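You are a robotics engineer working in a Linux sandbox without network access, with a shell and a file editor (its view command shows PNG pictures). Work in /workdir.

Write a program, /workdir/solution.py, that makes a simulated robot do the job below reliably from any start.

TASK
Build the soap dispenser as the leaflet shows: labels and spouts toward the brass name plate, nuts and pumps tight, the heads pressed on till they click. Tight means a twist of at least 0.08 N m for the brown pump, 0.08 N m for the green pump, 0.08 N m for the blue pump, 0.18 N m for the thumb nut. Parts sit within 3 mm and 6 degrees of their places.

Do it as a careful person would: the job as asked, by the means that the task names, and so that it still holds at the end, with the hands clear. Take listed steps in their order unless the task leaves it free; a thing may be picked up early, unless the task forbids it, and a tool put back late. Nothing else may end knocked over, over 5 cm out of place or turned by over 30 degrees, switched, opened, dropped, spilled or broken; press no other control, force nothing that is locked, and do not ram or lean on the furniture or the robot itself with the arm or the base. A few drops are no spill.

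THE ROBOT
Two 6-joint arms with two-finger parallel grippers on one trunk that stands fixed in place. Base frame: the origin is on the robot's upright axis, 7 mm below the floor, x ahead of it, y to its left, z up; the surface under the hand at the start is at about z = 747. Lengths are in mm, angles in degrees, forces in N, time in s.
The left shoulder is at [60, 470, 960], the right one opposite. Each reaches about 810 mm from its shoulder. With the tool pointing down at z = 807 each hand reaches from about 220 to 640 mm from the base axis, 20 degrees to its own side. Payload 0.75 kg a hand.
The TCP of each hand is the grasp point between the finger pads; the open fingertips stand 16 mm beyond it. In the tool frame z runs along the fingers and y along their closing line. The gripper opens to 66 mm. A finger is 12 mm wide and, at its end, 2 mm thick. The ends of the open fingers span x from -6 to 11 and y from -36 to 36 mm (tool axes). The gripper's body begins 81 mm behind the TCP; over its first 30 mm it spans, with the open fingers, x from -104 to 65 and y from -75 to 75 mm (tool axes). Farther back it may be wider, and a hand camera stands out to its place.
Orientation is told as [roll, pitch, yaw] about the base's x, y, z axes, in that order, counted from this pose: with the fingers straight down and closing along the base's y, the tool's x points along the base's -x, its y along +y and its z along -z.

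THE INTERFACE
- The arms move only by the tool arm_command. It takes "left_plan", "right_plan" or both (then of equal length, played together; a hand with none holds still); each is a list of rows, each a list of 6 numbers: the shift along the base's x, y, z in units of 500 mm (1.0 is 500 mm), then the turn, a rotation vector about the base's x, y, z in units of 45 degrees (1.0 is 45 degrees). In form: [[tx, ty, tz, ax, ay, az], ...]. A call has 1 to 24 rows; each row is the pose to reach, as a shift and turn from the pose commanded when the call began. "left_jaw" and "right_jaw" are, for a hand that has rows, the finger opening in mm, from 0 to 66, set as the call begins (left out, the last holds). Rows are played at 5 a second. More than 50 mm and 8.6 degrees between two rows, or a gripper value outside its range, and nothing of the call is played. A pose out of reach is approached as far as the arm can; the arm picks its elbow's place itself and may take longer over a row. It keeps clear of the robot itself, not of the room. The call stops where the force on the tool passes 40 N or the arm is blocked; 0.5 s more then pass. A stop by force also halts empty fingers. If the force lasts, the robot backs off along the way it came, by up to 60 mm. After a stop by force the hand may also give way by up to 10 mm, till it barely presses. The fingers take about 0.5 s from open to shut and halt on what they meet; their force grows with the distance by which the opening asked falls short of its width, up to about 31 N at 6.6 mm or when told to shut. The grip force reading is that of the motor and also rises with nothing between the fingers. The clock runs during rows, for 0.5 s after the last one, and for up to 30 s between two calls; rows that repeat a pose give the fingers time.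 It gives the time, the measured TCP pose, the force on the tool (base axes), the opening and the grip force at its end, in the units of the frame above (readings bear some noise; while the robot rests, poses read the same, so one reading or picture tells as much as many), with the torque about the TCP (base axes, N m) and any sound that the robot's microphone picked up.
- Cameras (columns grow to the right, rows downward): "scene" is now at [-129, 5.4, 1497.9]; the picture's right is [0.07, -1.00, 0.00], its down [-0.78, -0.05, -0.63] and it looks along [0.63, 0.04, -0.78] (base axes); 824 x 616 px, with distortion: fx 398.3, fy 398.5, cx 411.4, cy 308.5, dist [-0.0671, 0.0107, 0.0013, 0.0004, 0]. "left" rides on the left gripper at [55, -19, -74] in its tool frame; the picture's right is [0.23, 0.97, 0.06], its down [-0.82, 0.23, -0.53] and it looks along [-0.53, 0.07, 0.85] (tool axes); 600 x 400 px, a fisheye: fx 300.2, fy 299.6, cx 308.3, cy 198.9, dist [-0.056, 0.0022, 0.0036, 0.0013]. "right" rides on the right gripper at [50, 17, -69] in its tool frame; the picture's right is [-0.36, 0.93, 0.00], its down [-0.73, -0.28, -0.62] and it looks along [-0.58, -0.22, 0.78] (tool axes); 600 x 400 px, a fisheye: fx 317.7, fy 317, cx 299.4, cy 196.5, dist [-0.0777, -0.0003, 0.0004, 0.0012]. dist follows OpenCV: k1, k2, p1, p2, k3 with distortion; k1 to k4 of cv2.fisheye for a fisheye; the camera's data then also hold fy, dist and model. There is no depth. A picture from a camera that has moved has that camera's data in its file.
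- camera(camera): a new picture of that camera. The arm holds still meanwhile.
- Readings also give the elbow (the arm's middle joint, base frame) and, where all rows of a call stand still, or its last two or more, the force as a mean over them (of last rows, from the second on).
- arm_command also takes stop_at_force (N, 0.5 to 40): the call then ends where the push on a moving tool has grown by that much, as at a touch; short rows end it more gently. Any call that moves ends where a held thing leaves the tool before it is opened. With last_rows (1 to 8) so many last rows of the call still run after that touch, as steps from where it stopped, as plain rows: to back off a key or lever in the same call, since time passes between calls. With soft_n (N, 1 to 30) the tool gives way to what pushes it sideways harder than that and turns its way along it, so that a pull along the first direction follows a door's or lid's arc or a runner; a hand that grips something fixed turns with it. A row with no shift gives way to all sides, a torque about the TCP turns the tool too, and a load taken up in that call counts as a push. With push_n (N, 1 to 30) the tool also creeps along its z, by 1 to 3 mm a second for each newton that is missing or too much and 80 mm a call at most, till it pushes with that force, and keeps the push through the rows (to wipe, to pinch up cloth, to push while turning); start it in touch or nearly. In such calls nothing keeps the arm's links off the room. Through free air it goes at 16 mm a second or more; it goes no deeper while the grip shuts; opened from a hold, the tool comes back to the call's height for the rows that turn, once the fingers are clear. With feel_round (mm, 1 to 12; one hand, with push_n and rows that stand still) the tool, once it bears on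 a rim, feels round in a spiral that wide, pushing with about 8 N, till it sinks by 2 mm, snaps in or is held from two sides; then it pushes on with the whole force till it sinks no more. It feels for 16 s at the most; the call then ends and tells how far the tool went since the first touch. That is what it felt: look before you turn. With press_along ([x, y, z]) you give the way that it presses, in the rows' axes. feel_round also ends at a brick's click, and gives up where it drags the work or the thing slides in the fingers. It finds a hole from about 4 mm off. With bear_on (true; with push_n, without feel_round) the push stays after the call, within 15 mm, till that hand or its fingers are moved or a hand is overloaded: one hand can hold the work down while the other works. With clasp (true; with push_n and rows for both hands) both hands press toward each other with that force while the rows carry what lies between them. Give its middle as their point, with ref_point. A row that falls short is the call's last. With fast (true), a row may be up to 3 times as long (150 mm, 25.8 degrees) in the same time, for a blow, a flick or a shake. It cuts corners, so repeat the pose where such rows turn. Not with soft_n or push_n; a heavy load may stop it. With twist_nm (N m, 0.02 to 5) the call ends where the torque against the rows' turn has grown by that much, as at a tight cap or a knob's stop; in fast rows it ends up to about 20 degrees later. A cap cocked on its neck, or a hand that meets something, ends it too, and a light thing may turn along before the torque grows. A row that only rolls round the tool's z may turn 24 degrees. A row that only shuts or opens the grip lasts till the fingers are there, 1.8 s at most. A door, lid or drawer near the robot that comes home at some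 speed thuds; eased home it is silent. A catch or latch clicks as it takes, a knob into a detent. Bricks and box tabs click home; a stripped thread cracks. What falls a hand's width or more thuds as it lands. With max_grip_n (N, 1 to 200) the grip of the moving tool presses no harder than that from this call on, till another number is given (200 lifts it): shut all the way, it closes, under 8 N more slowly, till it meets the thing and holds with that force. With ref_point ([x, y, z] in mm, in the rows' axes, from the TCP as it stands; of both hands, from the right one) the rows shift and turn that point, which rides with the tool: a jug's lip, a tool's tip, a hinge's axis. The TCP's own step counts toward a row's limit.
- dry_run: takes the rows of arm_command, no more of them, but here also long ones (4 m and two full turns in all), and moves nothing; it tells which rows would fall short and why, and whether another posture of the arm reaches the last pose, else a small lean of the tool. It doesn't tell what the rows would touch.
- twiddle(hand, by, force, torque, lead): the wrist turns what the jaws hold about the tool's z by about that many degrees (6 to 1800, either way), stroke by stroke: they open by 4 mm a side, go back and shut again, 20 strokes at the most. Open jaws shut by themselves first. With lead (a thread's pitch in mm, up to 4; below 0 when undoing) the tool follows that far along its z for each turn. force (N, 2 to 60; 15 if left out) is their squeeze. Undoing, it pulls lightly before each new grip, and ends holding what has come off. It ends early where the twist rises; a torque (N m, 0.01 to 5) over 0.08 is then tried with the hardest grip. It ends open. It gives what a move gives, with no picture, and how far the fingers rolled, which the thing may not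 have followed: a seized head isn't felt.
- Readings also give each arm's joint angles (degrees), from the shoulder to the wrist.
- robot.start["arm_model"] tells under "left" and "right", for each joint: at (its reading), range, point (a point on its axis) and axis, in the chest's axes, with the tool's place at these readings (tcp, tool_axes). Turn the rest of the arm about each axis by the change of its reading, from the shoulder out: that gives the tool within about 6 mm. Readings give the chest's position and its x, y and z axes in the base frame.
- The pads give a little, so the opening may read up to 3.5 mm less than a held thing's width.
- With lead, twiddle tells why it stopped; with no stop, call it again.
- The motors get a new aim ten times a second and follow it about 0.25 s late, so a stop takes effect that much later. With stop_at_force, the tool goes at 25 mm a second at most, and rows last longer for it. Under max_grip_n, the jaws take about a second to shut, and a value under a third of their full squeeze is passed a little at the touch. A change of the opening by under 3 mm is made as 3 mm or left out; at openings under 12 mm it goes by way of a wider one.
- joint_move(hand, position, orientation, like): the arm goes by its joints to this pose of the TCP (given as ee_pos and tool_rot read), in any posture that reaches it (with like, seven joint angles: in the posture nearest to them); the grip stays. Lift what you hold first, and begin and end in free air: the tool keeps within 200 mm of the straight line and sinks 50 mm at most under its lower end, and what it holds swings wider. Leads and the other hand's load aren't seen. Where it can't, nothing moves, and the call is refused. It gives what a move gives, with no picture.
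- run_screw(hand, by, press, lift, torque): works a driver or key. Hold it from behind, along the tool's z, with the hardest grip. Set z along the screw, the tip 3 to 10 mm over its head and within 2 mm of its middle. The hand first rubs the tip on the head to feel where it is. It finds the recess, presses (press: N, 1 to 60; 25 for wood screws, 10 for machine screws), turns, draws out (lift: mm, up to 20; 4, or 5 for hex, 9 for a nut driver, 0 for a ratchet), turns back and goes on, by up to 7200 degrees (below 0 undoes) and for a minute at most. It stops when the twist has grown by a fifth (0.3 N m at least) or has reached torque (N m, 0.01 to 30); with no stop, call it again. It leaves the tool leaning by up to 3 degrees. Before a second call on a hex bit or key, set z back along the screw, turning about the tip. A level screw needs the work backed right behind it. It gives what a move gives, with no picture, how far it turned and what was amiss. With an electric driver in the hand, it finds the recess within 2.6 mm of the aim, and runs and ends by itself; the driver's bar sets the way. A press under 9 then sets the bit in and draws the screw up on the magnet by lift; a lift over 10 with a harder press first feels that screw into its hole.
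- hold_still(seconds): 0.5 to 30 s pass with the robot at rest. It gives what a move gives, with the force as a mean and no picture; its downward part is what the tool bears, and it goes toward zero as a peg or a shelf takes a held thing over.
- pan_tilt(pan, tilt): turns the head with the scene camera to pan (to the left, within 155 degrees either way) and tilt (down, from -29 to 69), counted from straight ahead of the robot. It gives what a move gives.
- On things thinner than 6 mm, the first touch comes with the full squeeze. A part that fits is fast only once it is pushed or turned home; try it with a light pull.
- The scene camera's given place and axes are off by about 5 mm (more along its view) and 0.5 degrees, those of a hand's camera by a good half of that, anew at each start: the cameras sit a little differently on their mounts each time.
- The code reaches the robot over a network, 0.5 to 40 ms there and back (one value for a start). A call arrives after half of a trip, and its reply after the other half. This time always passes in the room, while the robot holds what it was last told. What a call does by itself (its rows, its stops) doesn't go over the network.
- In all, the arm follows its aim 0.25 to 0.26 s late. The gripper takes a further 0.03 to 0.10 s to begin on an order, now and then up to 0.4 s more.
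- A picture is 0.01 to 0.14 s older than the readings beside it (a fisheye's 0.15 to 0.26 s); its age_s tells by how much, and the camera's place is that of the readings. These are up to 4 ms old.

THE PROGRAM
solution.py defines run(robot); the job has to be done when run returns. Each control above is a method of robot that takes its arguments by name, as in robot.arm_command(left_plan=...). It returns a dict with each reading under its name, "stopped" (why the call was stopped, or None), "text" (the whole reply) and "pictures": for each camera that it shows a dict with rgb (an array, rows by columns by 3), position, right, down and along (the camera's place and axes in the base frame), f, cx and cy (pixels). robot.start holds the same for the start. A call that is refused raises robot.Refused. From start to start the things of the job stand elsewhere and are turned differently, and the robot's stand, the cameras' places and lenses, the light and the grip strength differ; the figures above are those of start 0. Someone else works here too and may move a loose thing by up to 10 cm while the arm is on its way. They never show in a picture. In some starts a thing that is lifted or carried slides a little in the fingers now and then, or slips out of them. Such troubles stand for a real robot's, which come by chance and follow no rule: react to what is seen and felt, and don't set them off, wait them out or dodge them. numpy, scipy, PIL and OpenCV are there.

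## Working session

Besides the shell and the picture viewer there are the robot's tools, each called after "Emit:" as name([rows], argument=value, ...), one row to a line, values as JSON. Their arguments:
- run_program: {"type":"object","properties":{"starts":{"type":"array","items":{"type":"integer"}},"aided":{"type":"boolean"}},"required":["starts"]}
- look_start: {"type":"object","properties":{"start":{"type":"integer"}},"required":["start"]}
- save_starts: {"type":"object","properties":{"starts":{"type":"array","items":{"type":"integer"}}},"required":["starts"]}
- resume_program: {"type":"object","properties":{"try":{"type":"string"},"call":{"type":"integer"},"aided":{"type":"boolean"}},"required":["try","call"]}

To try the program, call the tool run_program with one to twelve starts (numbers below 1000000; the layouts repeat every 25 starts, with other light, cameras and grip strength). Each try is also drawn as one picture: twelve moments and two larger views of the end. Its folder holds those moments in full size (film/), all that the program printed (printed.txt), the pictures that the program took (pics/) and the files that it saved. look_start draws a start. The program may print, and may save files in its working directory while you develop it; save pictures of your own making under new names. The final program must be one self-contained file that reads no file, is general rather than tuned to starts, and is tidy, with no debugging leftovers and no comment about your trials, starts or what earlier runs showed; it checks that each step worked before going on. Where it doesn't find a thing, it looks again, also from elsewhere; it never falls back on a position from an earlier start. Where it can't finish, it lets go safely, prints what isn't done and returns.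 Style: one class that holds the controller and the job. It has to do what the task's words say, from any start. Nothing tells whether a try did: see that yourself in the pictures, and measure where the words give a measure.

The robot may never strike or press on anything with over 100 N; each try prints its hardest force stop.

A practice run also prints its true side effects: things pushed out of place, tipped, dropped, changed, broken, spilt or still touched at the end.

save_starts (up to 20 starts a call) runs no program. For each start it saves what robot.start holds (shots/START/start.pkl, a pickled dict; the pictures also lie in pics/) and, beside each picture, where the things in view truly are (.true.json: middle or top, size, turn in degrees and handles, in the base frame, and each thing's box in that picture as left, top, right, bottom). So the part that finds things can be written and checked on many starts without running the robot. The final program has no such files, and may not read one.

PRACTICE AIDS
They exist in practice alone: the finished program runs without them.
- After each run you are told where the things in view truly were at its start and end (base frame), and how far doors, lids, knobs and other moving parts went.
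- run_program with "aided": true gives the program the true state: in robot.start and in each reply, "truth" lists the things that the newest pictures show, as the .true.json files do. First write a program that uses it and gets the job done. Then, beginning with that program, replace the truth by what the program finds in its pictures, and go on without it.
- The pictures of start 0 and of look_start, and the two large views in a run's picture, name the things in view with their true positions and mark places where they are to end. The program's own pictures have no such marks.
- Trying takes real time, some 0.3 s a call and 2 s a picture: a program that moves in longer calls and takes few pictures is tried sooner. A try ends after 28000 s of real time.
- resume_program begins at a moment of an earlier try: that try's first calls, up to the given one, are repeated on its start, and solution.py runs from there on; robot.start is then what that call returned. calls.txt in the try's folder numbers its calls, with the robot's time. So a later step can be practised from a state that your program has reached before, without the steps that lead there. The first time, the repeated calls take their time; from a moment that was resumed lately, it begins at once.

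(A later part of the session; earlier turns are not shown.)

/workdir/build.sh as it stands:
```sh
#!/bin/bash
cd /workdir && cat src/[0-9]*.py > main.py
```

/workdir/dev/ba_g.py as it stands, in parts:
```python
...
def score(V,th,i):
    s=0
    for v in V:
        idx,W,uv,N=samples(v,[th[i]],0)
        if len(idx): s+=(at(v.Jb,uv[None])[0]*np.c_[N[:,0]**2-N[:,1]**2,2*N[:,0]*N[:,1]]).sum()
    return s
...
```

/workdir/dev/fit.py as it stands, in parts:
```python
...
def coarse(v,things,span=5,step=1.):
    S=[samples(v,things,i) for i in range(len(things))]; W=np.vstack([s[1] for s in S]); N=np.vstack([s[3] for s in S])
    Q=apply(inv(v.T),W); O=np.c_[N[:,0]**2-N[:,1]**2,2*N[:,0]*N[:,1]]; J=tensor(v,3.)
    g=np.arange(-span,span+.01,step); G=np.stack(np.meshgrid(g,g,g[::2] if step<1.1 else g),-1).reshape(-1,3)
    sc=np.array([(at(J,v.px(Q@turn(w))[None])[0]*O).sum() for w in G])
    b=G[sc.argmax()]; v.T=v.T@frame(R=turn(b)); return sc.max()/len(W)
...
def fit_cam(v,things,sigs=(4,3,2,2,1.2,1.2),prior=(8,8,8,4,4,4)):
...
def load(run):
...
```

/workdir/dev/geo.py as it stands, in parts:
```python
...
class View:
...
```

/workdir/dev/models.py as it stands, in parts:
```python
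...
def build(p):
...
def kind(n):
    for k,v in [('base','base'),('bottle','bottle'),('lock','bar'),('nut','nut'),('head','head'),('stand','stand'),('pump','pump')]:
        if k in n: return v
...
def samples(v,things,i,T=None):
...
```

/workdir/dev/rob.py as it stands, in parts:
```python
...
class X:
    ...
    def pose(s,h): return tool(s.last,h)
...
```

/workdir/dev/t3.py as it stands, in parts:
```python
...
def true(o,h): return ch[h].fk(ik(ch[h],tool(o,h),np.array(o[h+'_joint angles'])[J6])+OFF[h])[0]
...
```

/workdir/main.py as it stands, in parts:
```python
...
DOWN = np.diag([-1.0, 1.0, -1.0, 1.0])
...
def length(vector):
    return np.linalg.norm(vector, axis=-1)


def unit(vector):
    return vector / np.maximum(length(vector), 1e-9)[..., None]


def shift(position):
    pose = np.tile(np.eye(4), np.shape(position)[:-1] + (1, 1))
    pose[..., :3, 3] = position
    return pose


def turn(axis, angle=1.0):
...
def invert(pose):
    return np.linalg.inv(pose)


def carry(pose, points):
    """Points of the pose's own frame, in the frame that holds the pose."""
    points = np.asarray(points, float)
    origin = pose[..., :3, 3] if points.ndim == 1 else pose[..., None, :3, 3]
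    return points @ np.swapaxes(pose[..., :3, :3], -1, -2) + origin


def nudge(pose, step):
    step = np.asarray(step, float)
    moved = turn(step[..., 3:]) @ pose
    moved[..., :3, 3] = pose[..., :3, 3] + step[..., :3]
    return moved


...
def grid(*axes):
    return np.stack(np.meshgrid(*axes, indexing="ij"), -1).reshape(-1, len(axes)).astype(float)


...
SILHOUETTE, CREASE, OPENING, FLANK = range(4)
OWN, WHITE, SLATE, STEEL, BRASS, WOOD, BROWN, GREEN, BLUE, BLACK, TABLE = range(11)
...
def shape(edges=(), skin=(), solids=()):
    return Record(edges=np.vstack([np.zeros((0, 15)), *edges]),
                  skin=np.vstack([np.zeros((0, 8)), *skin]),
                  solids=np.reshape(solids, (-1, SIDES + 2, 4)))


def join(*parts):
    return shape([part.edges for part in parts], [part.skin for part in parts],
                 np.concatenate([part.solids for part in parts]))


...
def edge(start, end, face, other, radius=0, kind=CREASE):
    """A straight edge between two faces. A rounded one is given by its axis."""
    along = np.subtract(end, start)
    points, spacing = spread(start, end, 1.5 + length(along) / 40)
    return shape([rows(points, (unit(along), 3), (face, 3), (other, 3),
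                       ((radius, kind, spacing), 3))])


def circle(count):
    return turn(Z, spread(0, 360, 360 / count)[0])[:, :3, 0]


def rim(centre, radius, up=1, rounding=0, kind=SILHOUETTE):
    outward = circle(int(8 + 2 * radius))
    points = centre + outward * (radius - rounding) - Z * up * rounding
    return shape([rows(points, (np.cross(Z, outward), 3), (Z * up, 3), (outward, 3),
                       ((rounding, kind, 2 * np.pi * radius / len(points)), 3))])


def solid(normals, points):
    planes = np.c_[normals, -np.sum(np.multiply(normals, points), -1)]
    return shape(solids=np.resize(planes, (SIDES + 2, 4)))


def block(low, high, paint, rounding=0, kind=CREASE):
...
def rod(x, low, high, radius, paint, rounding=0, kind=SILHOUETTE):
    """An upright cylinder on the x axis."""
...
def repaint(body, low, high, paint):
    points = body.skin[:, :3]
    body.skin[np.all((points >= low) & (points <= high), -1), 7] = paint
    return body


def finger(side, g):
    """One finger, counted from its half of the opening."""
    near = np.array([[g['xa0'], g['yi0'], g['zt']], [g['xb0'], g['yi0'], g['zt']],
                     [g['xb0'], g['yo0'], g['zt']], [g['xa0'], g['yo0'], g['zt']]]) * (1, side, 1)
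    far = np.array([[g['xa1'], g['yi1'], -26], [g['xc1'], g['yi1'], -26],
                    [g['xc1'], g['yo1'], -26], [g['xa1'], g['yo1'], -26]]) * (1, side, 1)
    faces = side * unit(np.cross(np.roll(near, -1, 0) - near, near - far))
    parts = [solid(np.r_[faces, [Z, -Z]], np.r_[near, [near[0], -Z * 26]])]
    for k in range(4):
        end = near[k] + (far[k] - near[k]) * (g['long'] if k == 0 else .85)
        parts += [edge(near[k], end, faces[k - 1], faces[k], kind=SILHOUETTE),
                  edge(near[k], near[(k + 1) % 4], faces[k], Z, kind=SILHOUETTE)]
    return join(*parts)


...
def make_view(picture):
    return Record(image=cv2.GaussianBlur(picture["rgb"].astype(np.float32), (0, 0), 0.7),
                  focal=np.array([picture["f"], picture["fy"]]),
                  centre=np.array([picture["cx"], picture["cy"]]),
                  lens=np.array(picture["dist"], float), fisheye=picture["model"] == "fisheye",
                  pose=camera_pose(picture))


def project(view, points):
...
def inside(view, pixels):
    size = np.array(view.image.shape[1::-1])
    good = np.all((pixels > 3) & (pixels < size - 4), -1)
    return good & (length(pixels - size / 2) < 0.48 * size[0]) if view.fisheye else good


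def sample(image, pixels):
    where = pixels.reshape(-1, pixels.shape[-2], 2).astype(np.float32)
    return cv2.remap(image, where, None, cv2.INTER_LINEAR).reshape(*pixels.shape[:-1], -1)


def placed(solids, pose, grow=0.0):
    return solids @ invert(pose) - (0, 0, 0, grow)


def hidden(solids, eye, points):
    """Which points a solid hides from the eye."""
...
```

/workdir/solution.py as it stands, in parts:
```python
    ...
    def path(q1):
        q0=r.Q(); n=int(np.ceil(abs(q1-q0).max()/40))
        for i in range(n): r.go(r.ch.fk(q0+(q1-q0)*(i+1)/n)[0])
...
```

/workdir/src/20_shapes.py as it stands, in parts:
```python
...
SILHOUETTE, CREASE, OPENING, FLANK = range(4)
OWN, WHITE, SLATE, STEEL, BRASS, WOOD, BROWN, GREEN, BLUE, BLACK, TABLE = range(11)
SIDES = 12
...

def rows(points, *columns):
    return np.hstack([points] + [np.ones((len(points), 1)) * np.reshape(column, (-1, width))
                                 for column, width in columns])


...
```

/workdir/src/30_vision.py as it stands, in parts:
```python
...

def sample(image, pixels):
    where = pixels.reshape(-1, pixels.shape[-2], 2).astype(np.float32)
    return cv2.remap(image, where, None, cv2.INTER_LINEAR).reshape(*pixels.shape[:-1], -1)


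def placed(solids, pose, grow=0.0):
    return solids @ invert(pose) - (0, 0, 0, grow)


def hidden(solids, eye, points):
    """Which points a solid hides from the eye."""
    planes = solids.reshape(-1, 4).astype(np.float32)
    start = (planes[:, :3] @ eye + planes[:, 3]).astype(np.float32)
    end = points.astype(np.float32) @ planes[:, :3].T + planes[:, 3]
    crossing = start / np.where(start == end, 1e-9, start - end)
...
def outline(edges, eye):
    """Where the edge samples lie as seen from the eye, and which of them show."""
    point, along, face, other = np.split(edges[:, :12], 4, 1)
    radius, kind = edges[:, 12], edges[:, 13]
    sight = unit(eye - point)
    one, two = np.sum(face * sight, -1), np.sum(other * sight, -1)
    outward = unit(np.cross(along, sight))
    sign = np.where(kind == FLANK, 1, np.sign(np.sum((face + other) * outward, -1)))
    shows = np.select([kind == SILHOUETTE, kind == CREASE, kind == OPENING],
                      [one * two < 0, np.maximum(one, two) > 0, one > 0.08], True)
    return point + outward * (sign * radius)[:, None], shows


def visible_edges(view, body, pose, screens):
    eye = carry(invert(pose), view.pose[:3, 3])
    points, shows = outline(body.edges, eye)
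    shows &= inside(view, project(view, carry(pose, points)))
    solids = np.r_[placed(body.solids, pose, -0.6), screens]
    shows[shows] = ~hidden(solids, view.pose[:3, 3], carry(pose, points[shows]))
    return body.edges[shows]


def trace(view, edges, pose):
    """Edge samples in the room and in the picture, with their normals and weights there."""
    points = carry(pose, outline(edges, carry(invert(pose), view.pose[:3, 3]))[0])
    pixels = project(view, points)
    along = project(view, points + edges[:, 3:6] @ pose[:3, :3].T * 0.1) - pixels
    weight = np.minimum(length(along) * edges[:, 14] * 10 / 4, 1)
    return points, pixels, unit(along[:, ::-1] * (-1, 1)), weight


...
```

View /workdir/v/a.png

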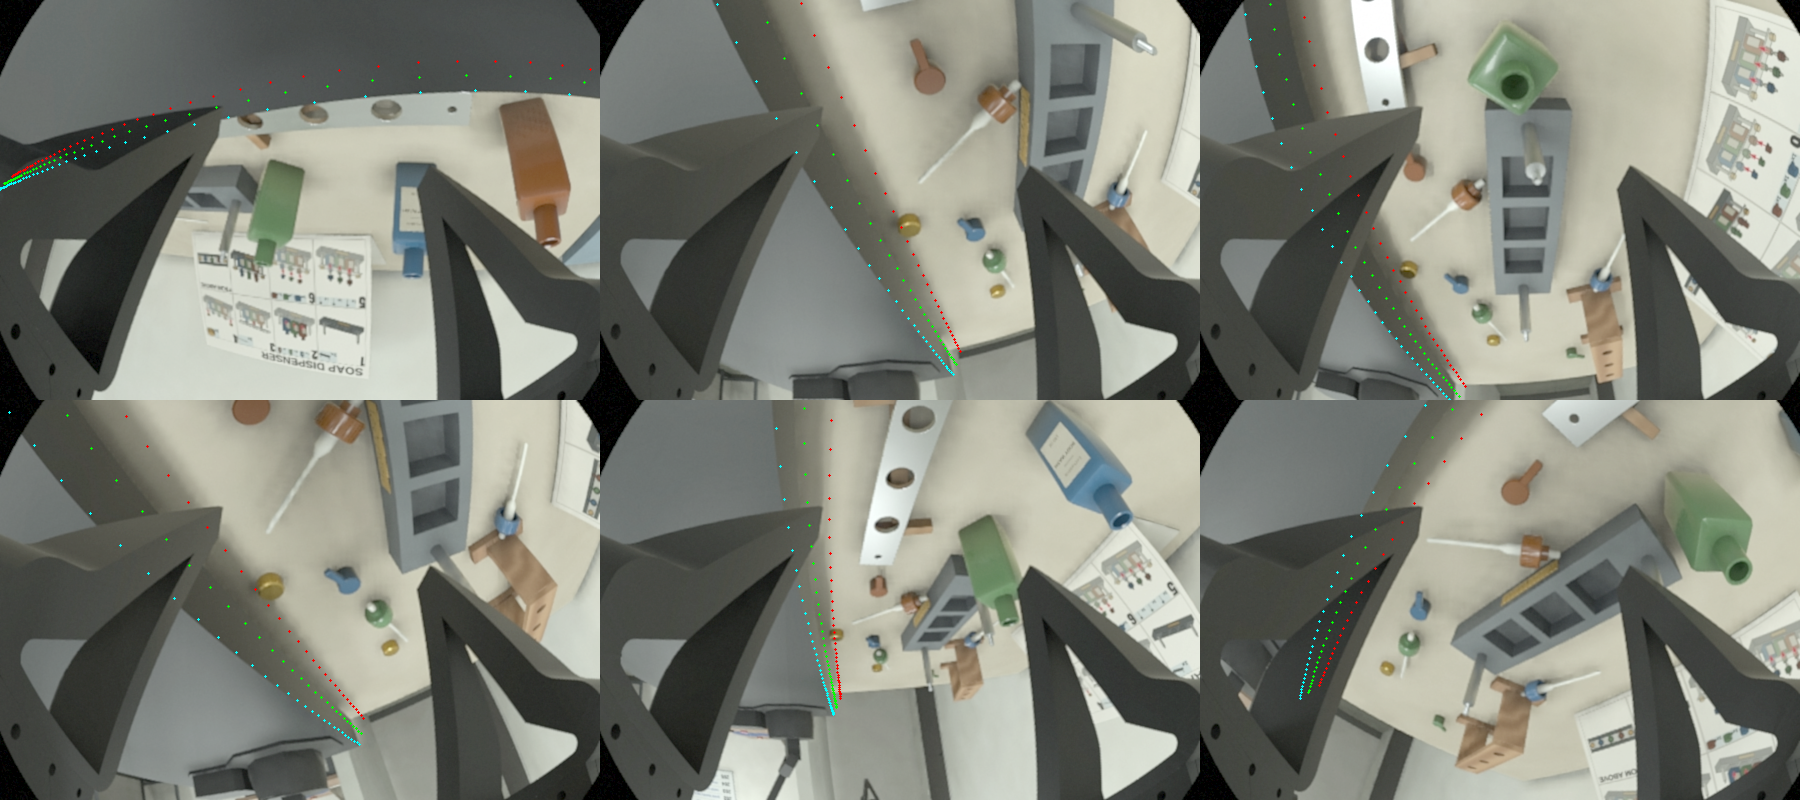

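```bash
cd /workdir
python - <<'E'
p='src/20_shapes.py'; s=open(p).read(); i=s.index('def finger')
s=s[:i]+'''def bare(body):
    return shape(skin=[body.skin], solids=body.solids)


def finger(side):
    """A wedge on its root, counted from its half of the opening."""
    tip = np.array([[-1.4, 0, 16], [8.6, 0, 16], [8.6, 1.7, 16], [-1.4, 1.7, 16]]) * (1, side, 1)
    root = np.c_[[-16.4, 16.9, 16.9, -16.4], side * np.repeat([4.14, 20.2], 2), [-26] * 4]
    faces = side * unit(np.cross(np.roll(tip, -1, 0) - tip, tip - root))
    low, high = sorted([side * 8, side * 33])
    parts = [solid(np.r_[faces, [Z, -Z]], np.r_[tip, [tip[0], root[0]]]),
             bare(block((-18, low, -75), (28, high, -27), BLACK))]
    for k, share in enumerate((1.6, 0.85, 0.85, 0.85)):
        end = tip[k] + (root[k] - tip[k]) * share
        parts += [edge(tip[k], end, faces[k - 1], faces[k], kind=SILHOUETTE),
                  edge(tip[k], tip[(k + 1) % 4], faces[k], Z, kind=SILHOUETTE)]
    return join(*parts)


def make_base():
    body = block((-135, -39, 0), (135, 39, 35.5), SLATE)
    parts = [repaint(body, (-40, -40, 9), (40, -38, 26), BRASS)]
    for x in POCKETS:
        for across, along in ((X, Y), (-X, Y), (Y, X), (-Y, X)):
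            middle = X * x + Z * 35.5 + across * 25
            parts.append(edge(middle - along * 25, middle + along * 25, Z, -across, kind=OPENING))
    for x in POSTS:
        parts += [rod(x, 35.5, 107.5, 6.9, STEEL), bare(rod(x, 107.5, 122, 3, STEEL))]
    return join(*parts)


def make_bottle():
    body = block((-23.1, -23.1, 0), (23.1, 23.1, 92.7), OWN, 3, SILHOUETTE)
    return join(repaint(body, (-17, -24, 33), (17, -23, 82), WHITE), rod(0, 97, 122, 10.5, OWN),
                rim(Z * 122, 8.4, kind=OPENING))


def make_bar():
    return join(block((-132, -20, 0), (132, 20, 6), STEEL, kind=SILHOUETTE),
                *[rim((x, 0, 6), 12.7, kind=OPENING) for x in POCKETS],
                *[rim((x, 0, 6), 3.9, kind=OPENING) for x in POSTS])


def make_pump():
    return join(rod(0, 0, 18, 16.1, OWN, 1.7), rod(0, 18, 25, 7.5, OWN),
                rod(0, 25, 35.5, 3.2, WHITE, 1), rod(0, -14, 0, 5.6, WHITE),
                rod(0, -97.5, -19, 2, WHITE))


def make_head():
    return join(rod(0, 0, 20, 12.2, OWN, 2.1),
                block((-4, -35.8, 12.1), (4, -11.5, 19.1), OWN, 1.5, SILHOUETTE))


def make_stand():
    parts = [block((-95, -24, 102.2), (95, 24, 110), WOOD)]
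    for x in (-89, 89):
        parts += [block((x - 5.7, -24, 11), (x + 5.7, 24, 102.2), WOOD),
                  block((x - 14, -45, 0), (x + 14, 45, 11.3), WOOD)]
    return join(*parts, *[rim((x, 0, 110), 8.3, kind=OPENING) for x in (-60, 0, 60)])


POCKETS, POSTS = (-62, 0, 62), (-116, 116)
FINGERS = {side: finger(side) for side in (-1, 1)}
SHAPES = dict(base=make_base(), bottle=make_bottle(), bar=make_bar(), pump=make_pump(),
              head=make_head(), nut=rod(0, 0, 16, 13.1, BRASS, 3.5), stand=make_stand())


'''
open(p,'w').write(s)
E
./build.sh; cd dev; cat > util.py <<'E'
import sys; sys.path.insert(0,'/workdir')
from main import *
import pickle,json,os,glob,time
np.set_printoptions(precision=2,suppress=True,linewidth=200)
def rtool(o,h):
    T=shift(o[h+'_ee_pos']); T[:3,:3]=Rotation.from_euler('xyz',o[h+'_tool_rot'],degrees=True).as_matrix(); return T@DOWN
def kind_of(n):
    for k,v in [('base','base'),('bottle','bottle'),('lock','bar'),('nut','nut'),('head','head'),('stand','stand'),('pump','pump'),('rest','rest'),('leaflet','leaflet')]:
        if k in n: return v
def colour_of(n): return {'brown':BROWN,'green':GREEN,'blue':BLUE}.get(n.split()[0])
def true_pose(t,yaw=None):
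    k=kind_of(t['name']); c=np.array(t['centre']); z=c[2]-t['size'][2]/2; yaw=t['yaw'] if yaw is None else yaw
    if k=='pump' and t['tilt']>45: return shift(c)@turn(Z,yaw)@turn(Y,90)@shift(Z*31)
    if k=='pump': return shift(c+Z*31)
    return shift([c[0],c[1],z])@turn(Z,yaw)@shift(Y*11.5*(k=='head'))
def shot_truth(i):
    out={}
    for c in ['scene','left','right']:
        for t in json.load(open(f'/workdir/shots/{i}/pics/000_{c}.true.json'))['things']:
            if kind_of(t['name']): out[(t['name'],tuple(t['centre']))]=t
    return list(out.values())
E
cat > col.py <<'E'
from util import *
import fit, models
P=dict(models.PAR); P.update(json.load(open('par.json'))); M=models.build(P); out=[]
for i in range(28):
    s=pickle.load(open(f'../shots/{i}/start.pkl','rb')); T=[t for t in shot_truth(i) if kind_of(t['name']) in SHAPES and kind_of(t['name'])!='pump']
    th=[(M[models.kind(t['name'])],models.true_pose(t,P)) for t in T]
    for c in('scene','left','right'):
        v=fit.View(s['pictures'][c])
        try: fit.coarse(v,th,*((5,1.) if v.fish else (1,.25))); q=fit.fit_cam(v,th)
        except Exception as e: continue
        out.append((i,c,q,v.T)); print(i,c,round(q,2),end='; ')
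pickle.dump(out,open('shotcams.pkl','wb'))
E
time python col.py
```

```text
0 scene 0.81; 0 left 0.84; 0 right 0.65; 1 scene 0.75; 1 left 0.57; 1 right 0.53; 2 scene 0.72; 2 left 0.55; 2 right 0.58; 3 scene 0.82; 3 left 0.64; 3 right 0.58; 4 scene 0.82; 4 left 0.61; 4 right 0.79; 5 scene 0.82; 5 left 0.74; 5 right 0.53; 6 scene 0.79; 6 left 0.55; 6 right 0.67; 7 scene 0.84; 7 left 0.55; 7 right 0.69; 8 scene 0.83; 8 left 0.68; 8 right 0.6; 9 scene 0.87; 9 left 0.69; 9 right 0.66; 10 scene 0.83; 10 left 0.78; 10 right 0.73; 11 scene 0.85; 11 left 0.84; 11 right 0.81; 12 scene 0.77; 12 left 0.44; 12 right 0.59; 13 scene 0.74; 13 left 0.59; 13 right 0.73; 14 scene 0.79; 14 left 0.69; 14 right 0.59; 15 scene 0.81; 15 left 0.57; 15 right 0.68; 16 scene 0.79; 16 left 0.63; 16 right 0.61; 17 scene 0.81; 17 left 0.75; 17 right 0.76; 18 scene 0.83; 18 left 0.71; 18 right 0.7; 19 scene 0.86; 19 left 0.66; 19 right 0.67; 20 scene 0.81; 20 left 0.74; 20 right 0.66; 21 scene 0.82; 21 left 0.51; 21 right 0.78; 22 scene 0.75; 22 left 0.59; 22 right 0.42; 23 scene 0.78; 23 left 0.55; 23 right 0.66; 24 scene 0.77; 24 left 0.61; 24 right 0.71; 25 scene 0.82; 25 left 0.71; 25 right 0.63; 26 scene 0.82; 26 left 0.57; 26 right 0.57; 27 scene 0.78; 27 left 0.55; 27 right 0.63; 
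real	0m10.542s
user	0m10.584s
sys	0m0.156s
```

```bash
cd /workdir/dev && cat > col2.py <<'E'
from util import *
C=pickle.load(open('shotcams.pkl','rb')); rec=[]
for i,c,q,T in C:
    if c!='scene' and q<.66: continue
    s=pickle.load(open(f'../shots/{i}/start.pkl','rb')); TT=[t for t in shot_truth(i) if kind_of(t['name']) in SHAPES and kind_of(t['name'])!='pump']
    v=make_view(s['pictures'][c]); T0=v.pose; v.pose=T; z=TT[0]['foot_top_z'][0]; eye=T[:3,3]
    sol=[placed(SHAPES[kind_of(t['name'])].solids,true_pose(t),-.5) for t in TT]
    if c!='scene':
        tl=T@invert(T0)@rtool(s,c); sol+=[placed(FINGERS[k].solids,tl@shift(Y*k*33),4) for k in(-1,1)]
    sol=np.concatenate(sol)
    G=grid(np.arange(240,700,15),np.arange(-450,450,15),[z]); uv=project(v,G); k=inside(v,uv); k[k]=~hidden(sol,eye,G[k])
    tab=np.log(sample(v.image,uv[k])+4); tab=tab[tab.mean(1)>np.percentile(tab.mean(1),40)]; ref=np.median(tab,0)
    rec.append((i,c,'ref',TABLE,ref[None])); rec.append((i,c,'table',TABLE,np.log(sample(v.image,uv[k])+4)-ref))
    for t in TT:
        sh=SHAPES[kind_of(t['name'])]; P=true_pose(t); W=carry(P,sh.skin[:,:3]); N=sh.skin[:,3:6]@P[:3,:3].T; uv=project(v,W)
        k=inside(v,uv)&((N*unit(eye-W)).sum(1)>.55); 
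        if not k.any(): continue
        k[k]=~hidden(sol,eye,W[k])
        for p in set(sh.skin[k,7]):
            kk=k&(sh.skin[:,7]==p)
            if kk.sum()>5: rec.append((i,c,kind_of(t['name']),colour_of(t['name']) if p==OWN else int(p),np.log(sample(v.image,uv[kk])+4)-ref))
pickle.dump(rec,open('col.pkl','wb'))
A=np.array([[1,-1,0],[0,-1,1],[1/3,1/3,1/3]])
names='OWN WHITE SLATE STEEL BRASS WOOD BROWN GREEN BLUE BLACK TABLE'.split()
im=np.full((800,1600,3),255,np.uint8); cols={1:(200,200,200),2:(60,60,60),3:(255,0,255),4:(0,200,255),5:(0,120,255),6:(0,0,160),7:(0,160,0),8:(255,0,0),10:(255,255,0)}
for key in sorted({(r[2],r[3]) for r in rec}):
    m=np.array([np.median(r[4],0) for r in rec if (r[2],r[3])==key])@A.T; med=np.median(m,0)
    w=np.median([1.48*np.median(abs(r[4]@A.T-np.median(r[4]@A.T,0)),0) for r in rec if (r[2],r[3])==key],0)
    print(key[0],names[key[1]],len(m),med,'between',1.48*np.median(abs(m-med),0),'within',w)
    if key[0]!='ref':
        for a in m:
            cv2.circle(im,(int(400+a[0]*350),int(400-a[1]*350)),3,cols[key[1]],-1 if key[0]!='head' else 1); cv2.circle(im,(int(1200+(a[0]-a[1])*250),int(150-a[2]*300)),3,cols[key[1]],-1 if key[0]!='head' else 1)
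cv2.imwrite('../v/a.png',im)
E
python col2.py
```

```text
bar STEEL 42 [-0.05  0.14  0.01] between [0.03 0.06 0.12] within [0.01 0.01 0.04]
base SLATE 51 [-0.08  0.18 -0.8 ] between [0.04 0.06 0.16] within [0.01 0.02 0.32]
base STEEL 47 [-0.04  0.11 -0.38] between [0.03 0.05 0.23] within [0.02 0.05 0.28]
base BRASS 11 [ 0.15 -0.43 -0.78] between [0.03 0.05 0.08] within [0.03 0.12 0.09]
bottle WHITE 22 [-0.01  0.06 -0.02] between [0.03 0.08 0.13] within [0.01 0.01 0.06]
bottle BROWN 39 [ 0.34 -0.28 -0.93] between [0.06 0.09 0.11] within [0.09 0.16 0.23]
bottle GREEN 41 [-0.28 -0.17 -0.77] between [0.06 0.07 0.14] within [0.09 0.04 0.2 ]
bottle BLUE 36 [-0.3   0.4  -0.72] between [0.06 0.09 0.09] within [0.13 0.1  0.19]
head BROWN 41 [ 0.34 -0.21 -0.71] between [0.07 0.11 0.15] within [0.07 0.06 0.08]
head GREEN 42 [-0.28 -0.13 -0.54] between [0.04 0.04 0.12] within [0.08 0.03 0.06]
head BLUE 42 [-0.31  0.41 -0.57] between [0.05 0.06 0.12] within [0.1  0.09 0.07]
nut BRASS 80 [ 0.14 -0.47 -0.48] between [0.03 0.09 0.11] within [0.01 0.06 0.04]
ref TABLE 54 [ 0.04 -0.23  5.01] between [0.06 0.07 0.15] within [0. 0. 0.]
stand WOOD 45 [ 0.19 -0.2  -0.61] between [0.05 0.07 0.15] within [0.03 0.05 0.28]
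table TABLE 54 [ 0.   -0.   -0.05] between [0.   0.   0.01] within [0.01 0.01 0.11]
```

View /workdir/v/a.png

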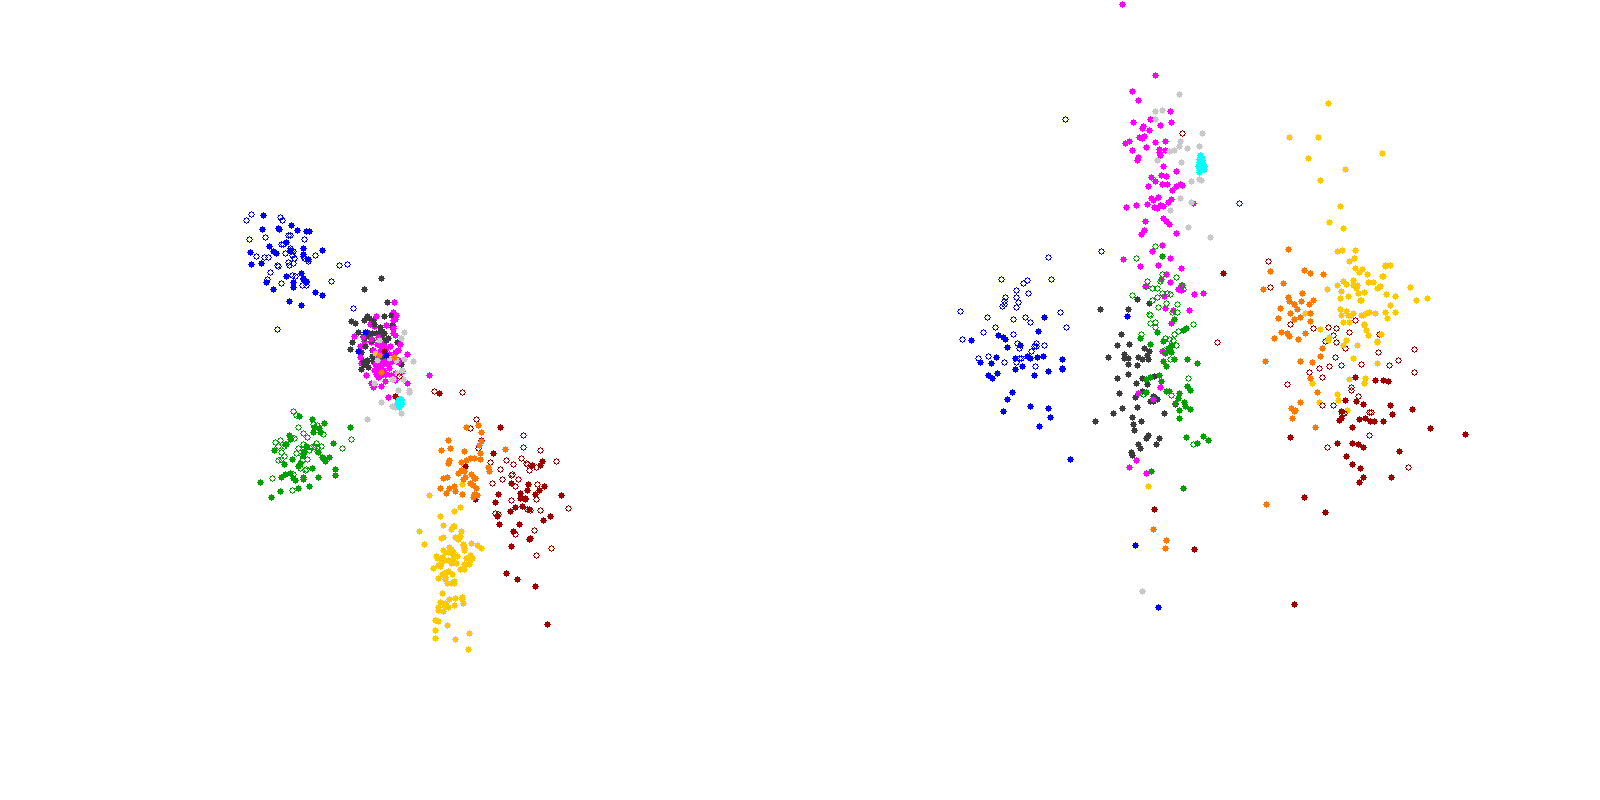

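```bash
cd /workdir && python - <<'E'
p='src/20_shapes.py'; s=open(p).read()
s=s.replace("OWN, WHITE, SLATE, STEEL, BRASS, WOOD, BROWN, GREEN, BLUE, BLACK, TABLE = range(11)","TABLE, WHITE, STEEL, SLATE, BLACK, BRASS, WOOD, BROWN, GREEN, BLUE = range(10)")
s=s.replace('''def rows(points''','''def moved(body, pose):
    edges, skin, rotation = body.edges.copy(), body.skin.copy(), pose[:3, :3].T
    edges[:, :12] = (edges[:, :12].reshape(-1, 3) @ rotation).reshape(-1, 12)
    skin[:, :6] = (skin[:, :6].reshape(-1, 3) @ rotation).reshape(-1, 6)
    edges[:, :3] += pose[:3, 3]
    skin[:, :3] += pose[:3, 3]
    return shape([edges], [skin], placed(body.solids, pose))


def placed(solids, pose, grow=0.0):
    return solids @ invert(pose) - (0, 0, 0, grow)


def thinned(body, count):
    """The same shape with about that many samples of each sort."""
    def pick(samples):
        golden = np.arange(len(samples)) * 0.618034 % 1
        return samples[golden * len(samples) < count]
    return shape([pick(body.edges)], [pick(body.skin)], body.solids)


def rows(points''')
s=s.replace("def make_bottle():","def make_bottle(paint):").replace("def make_pump():","def make_pump(paint):").replace("def make_head():","def make_head(paint):").replace("OWN","paint")
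s=s.replace('''rod(0, 97, 122, 10.5, paint),
                rim''','''
                rod(0, 97, 122, 10.5, paint), rim''').replace("WHITE), \n","WHITE),\n")
i=s.index("SHAPES = dict")
s=s[:i].rstrip()+"\n\n\n"
s=s.replace('''POCKETS, POSTS = (-62''','''def make_leaflet():
    board = moved(block((-210, 0, 0), (210, 2, 297), WHITE, kind=SILHOUETTE), turn(X, -27))
    return join(board, bare(block((-205, 135, 0), (205, 193, 250), WHITE)))


POCKETS, POSTS = (-62''')
open(p,'w').write(s)
p='src/30_vision.py'; s=open(p).read()
s=s.replace('''def placed(solids, pose, grow=0.0):
    return solids @ invert(pose) - (0, 0, 0, grow)


''','')
i=s.index("def visible_edges"); j=s.index("def trace")
s=s[:i]+'''def visible(view, body, pose, screens):
    """The samples of a body that show in the picture, past the solids in front of it."""
    eye = carry(invert(pose), view.pose[:3, 3])
    solids = np.r_[placed(body.solids, pose, -0.6), screens]

    def clear(points, shows):
        points = carry(pose, points)
        shows &= inside(view, project(view, points))
        shows[shows] = ~hidden(solids, view.pose[:3, 3], points[shows])
        return shows

    return shape([body.edges[clear(*outline(body.edges, eye))]],
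                 [body.skin[clear(body.skin[:, :3], footprint(body.skin, eye) > 0)]])


def footprint(skin, eye):
    """The solid angle of each skin sample. Glancing faces mirror the room and count less."""
    sight = eye - skin[:, :3]
    facing = np.sum(unit(sight) * skin[:, 3:6], -1)
    return skin[:, 6] * np.maximum(facing - 0.25, 0) / np.sum(sight ** 2, -1)


'''+s[j:]
s=s.replace("return point + outward * (sign * radius)[:, None], shows","return point + outward * (sign * radius)[..., None], shows")
s=s.replace('''def sample(image, pixels):
    where = pixels.reshape(-1, pixels.shape[-2], 2).astype(np.float32)
    return cv2.remap(image, where, None, cv2.INTER_LINEAR).reshape(*pixels.shape[:-1], -1)
''','''def sample(image, pixels):
    if not pixels.size:
        return np.zeros(pixels.shape[:-1] + image.shape[2:])
    where = pixels.reshape(-1, pixels.shape[-2], 2).astype(np.float32)
    values = cv2.remap(image, where, None, cv2.INTER_LINEAR)
    return values.reshape(pixels.shape[:-1] + image.shape[2:])


def cells(view, pixels):
    """Row and column of each pixel; those outside fall on the picture's blank border."""
    height, width = view.image.shape[:2]
    whole = np.clip(pixels + 0.5, 0, (width - 1, height - 1)).astype(int)
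    return whole[..., 1], whole[..., 0]
''')
s+='''# Colour. A tint is the log of red over green, of blue over green and of the brightness, all
# against the table's, which takes out the light and the camera's cast. Each paint has a mean
# tint, a tolerance, and the paints that it can't be told from.

PAINTS = {
    TABLE: ((0, 0, -0.15), (0.025, 0.03, 0.25), [WHITE]),
    WHITE: ((-0.01, 0.07, 0), (0.04, 0.07, 0.2), [TABLE, STEEL]),
    STEEL: ((-0.05, 0.14, -0.05), (0.04, 0.07, 0.25), [WHITE]),
    SLATE: ((-0.08, 0.18, -0.85), (0.05, 0.08, 0.3), []),
    BLACK: ((-0.04, 0.14, -1.8), (0.06, 0.1, 0.35), [SLATE]),
    BRASS: ((0.14, -0.47, -0.55), (0.05, 0.13, 0.3), []),
    WOOD: ((0.19, -0.2, -0.65), (0.06, 0.09, 0.35), [BROWN]),
    BROWN: ((0.37, -0.27, -0.85), (0.11, 0.16, 0.35), [WOOD]),
    GREEN: ((-0.29, -0.15, -0.7), (0.11, 0.09, 0.35), []),
    BLUE: ((-0.34, 0.43, -0.7), (0.13, 0.12, 0.35), []),
}


def tints(colours):
    return np.log(colours + 4) @ np.float32([[1, 0, 1 / 3], [-1, -1, 1 / 3], [0, 1, 1 / 3]])


def appraise(view, table_tint):
    """Maps the evidence for each paint (-1 to 1) and for edges, by their doubled angle."""
    height, width = view.image.shape[:2]
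    valid = inside(view, grid(range(height), range(width))[:, ::-1]).reshape(height, width)
    tint = np.moveaxis(tints(view.image) - np.float32(table_tint), -1, 0).copy()
    distance = np.array([np.sqrt(sum(((channel - centre) / tolerance) ** 2
                                     for channel, centre, tolerance in zip(tint, *paint[:2])))
                         for paint in PAINTS.values()])
    view.paints = np.empty_like(distance)
    for paint, (_, _, akin) in PAINTS.items():
        rivals = [other for other in PAINTS if other != paint and other not in akin]
        nearest = np.minimum(distance[rivals].min(0), 5)
        view.paints[paint] = np.clip(nearest - distance[paint], -1, 1) * valid
    across, down = cv2.Sobel(view.image, -1, 1, 0) / 8, cv2.Sobel(view.image, -1, 0, 1) / 8
    power = np.sum(across ** 2 + down ** 2, -1) + 40
    grain = np.dstack([np.sum(down ** 2 - across ** 2, -1), -2 * np.sum(across * down, -1)])
    grain *= (valid / power)[..., None]
    view.grain = 0.6 * (cv2.GaussianBlur(grain, (0, 0), 0.8) + cv2.GaussianBlur(grain, (0, 0), 3))


def likeness(view, body, poses):
    """How well the picture's colours and edges suit the body at each pose."""
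    eye = carry(invert(poses), view.pose[:3, 3])[..., None, :]
    paint = body.skin[:, 7].astype(int)
    area = footprint(body.skin, eye) * np.where(paint == WHITE, 0.3, 1)
    colour = view.paints[(paint, *cells(view, project(view, carry(poses, body.skin[:, :3]))))]
    points, shows = outline(body.edges, eye)
    pixels = project(view, carry(poses, points))
    along = project(view, carry(poses, points + body.edges[:, 3:6])) - pixels
    span, (u, v) = shows * length(along) * body.edges[:, 14], np.moveaxis(unit(along), -1, 0)
    grain = view.grain[cells(view, pixels)]
    edges = grain[..., 0] * (u * u - v * v) + grain[..., 1] * 2 * u * v
    return (0.4 * np.sum(area * colour, -1) / (area.sum(-1) + 1e-12)
            + 0.6 * np.sum(span * edges, -1) / (span.sum(-1) + 1e-9))


def climb(score, poses, jitter, random):
    """Improves the best of the poses by random steps, which the jitter matrix shapes."""
    scores = score(poses)
    for count, scale in zip((24, 16, 10, 6, 4, 3, 2, 2, 1), np.geomspace(1, 0.08, 9)):
        poses = poses[np.argsort(-scores)[:count]]
        steps = random.normal(0, scale, (len(poses), 12 + 80 // count, 6)) @ jitter
        steps[:, 0] = 0
        trials = nudge(poses[:, None], steps)
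        scores = score(trials)
        poses, scores = trials[np.arange(len(poses)), scores.argmax(1)], scores.max(1)
    return poses[0], scores[0]


'''
open(p,'w').write(s)
E
./build.sh; cd dev; cat >> util.py <<'E'
def shape_of(t):
    k=kind_of(t['name']); c=colour_of(t['name'])
    return dict(base=make_base,bar=make_bar,stand=make_stand,nut=lambda:rod(0,0,16,13.1,BRASS,3.5),bottle=lambda:make_bottle(c),pump=lambda:make_pump(c),head=lambda:make_head(c),leaflet=make_leaflet)[k]()
PAL=np.array([(150,190,210),(255,255,255),(255,0,255),(110,80,80),(0,0,0),(0,255,255),(0,140,255),(0,0,180),(0,180,0),(255,60,0)],np.uint8)
def paintmap(v):
    im=PAL[np.where(v.paints[TABLE]>0,0,v.paints.argmax(0))]; im[(v.paints[BROWN]>0)&(v.paints[WOOD]>0)]=(80,80,255); im[v.paints.max(0)<=0]=(128,128,128); return im
E
cat > t7.py <<'E'
from util import *
ims=[]
for i in (2,5,8,13,19,22):
    s=pickle.load(open(f'../shots/{i}/start.pkl','rb')); v=make_view(s['pictures']['scene'])
    G=grid(np.arange(240,700,15),np.arange(-450,450,15),[741]); uv=project(v,G); t=tints(sample(v.image,uv[inside(v,uv)])); ref=np.median(t[t[:,2]>np.percentile(t[:,2],40)],0)
    t0=time.time(); appraise(v,ref); print(time.time()-t0)
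    c=project(v,np.array([450,0,741.])).astype(int); sl=np.s_[c[1]-140:c[1]+120,c[0]-240:c[0]+240]
    ims.append(np.hstack([v.image[...,::-1].astype(np.uint8)[sl],paintmap(v)[sl]]))
cv2.imwrite('../v/a.png',np.hstack([np.vstack(ims[:3]),np.vstack(ims[3:])]))
E
python t7.py
```

```text
Traceback (most recent call last):
  File "/workdir/dev/t7.py", line 1, in <module>
    from util import *
  File "/workdir/dev/util.py", line 2, in <module>
    from main import *
  File "/workdir/main.py", line 467, in <module>
    WOOD: ((0.19, -0.2, -0.65), (0.06, 0.09, 0.35), [BROWN]),
                                                     ^^^^^
NameError: name 'BROWN' is not defined. Did you mean: 'DOWN'?
```

View /workdir/v/a.png

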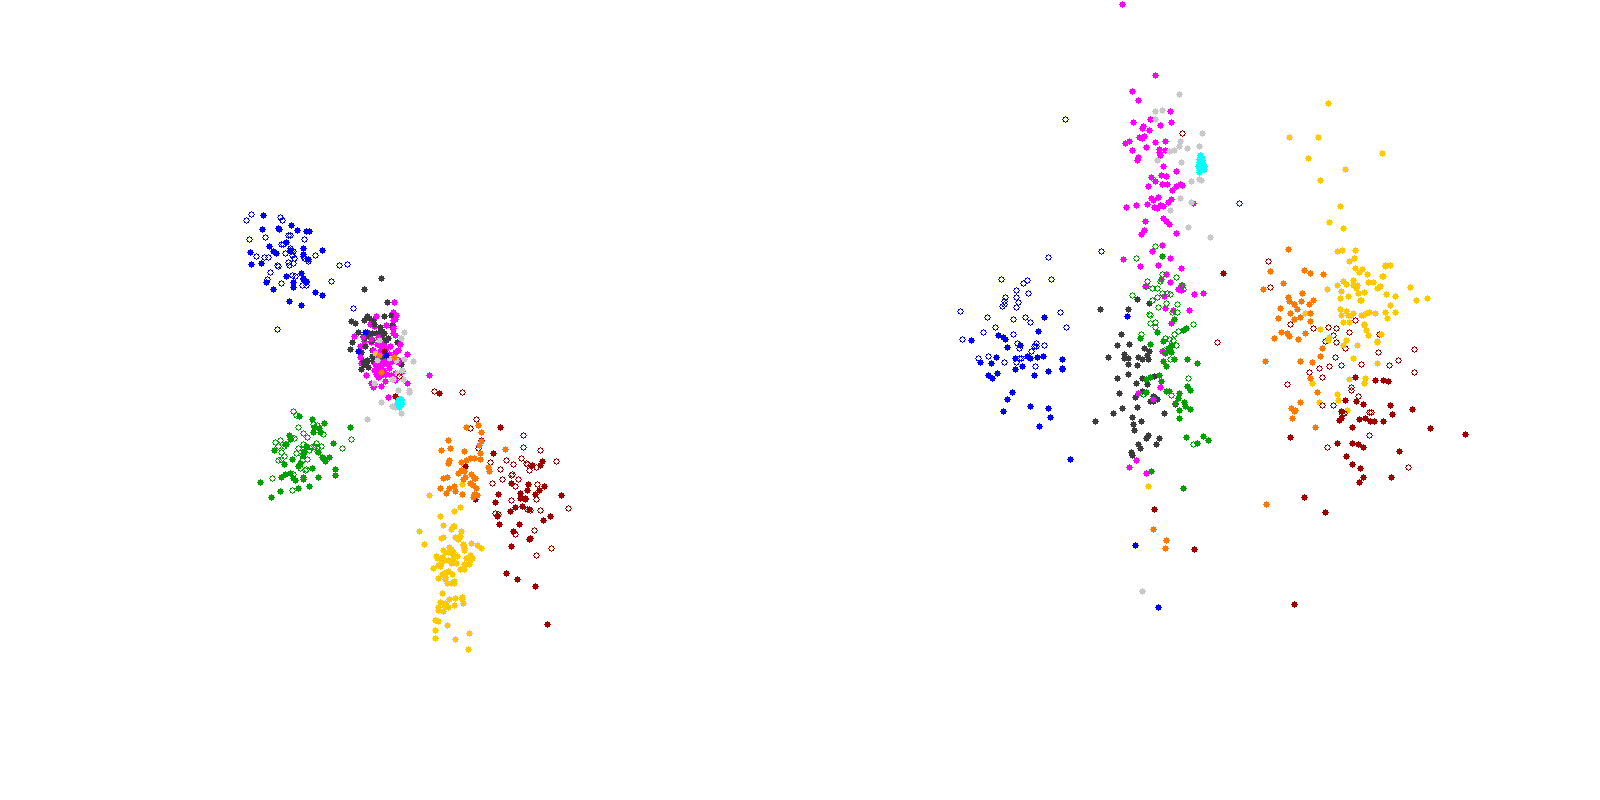

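```bash
cd /workdir && sed -i 's/BRpaint/BROWN/' src/20_shapes.py && ./build.sh && cd dev && python t7.py && echo ok
```

```text
0.1186368465423584
0.07347798347473145
0.07301664352416992
0.07621145248413086
0.07557320594787598
0.07782506942749023
ok
```

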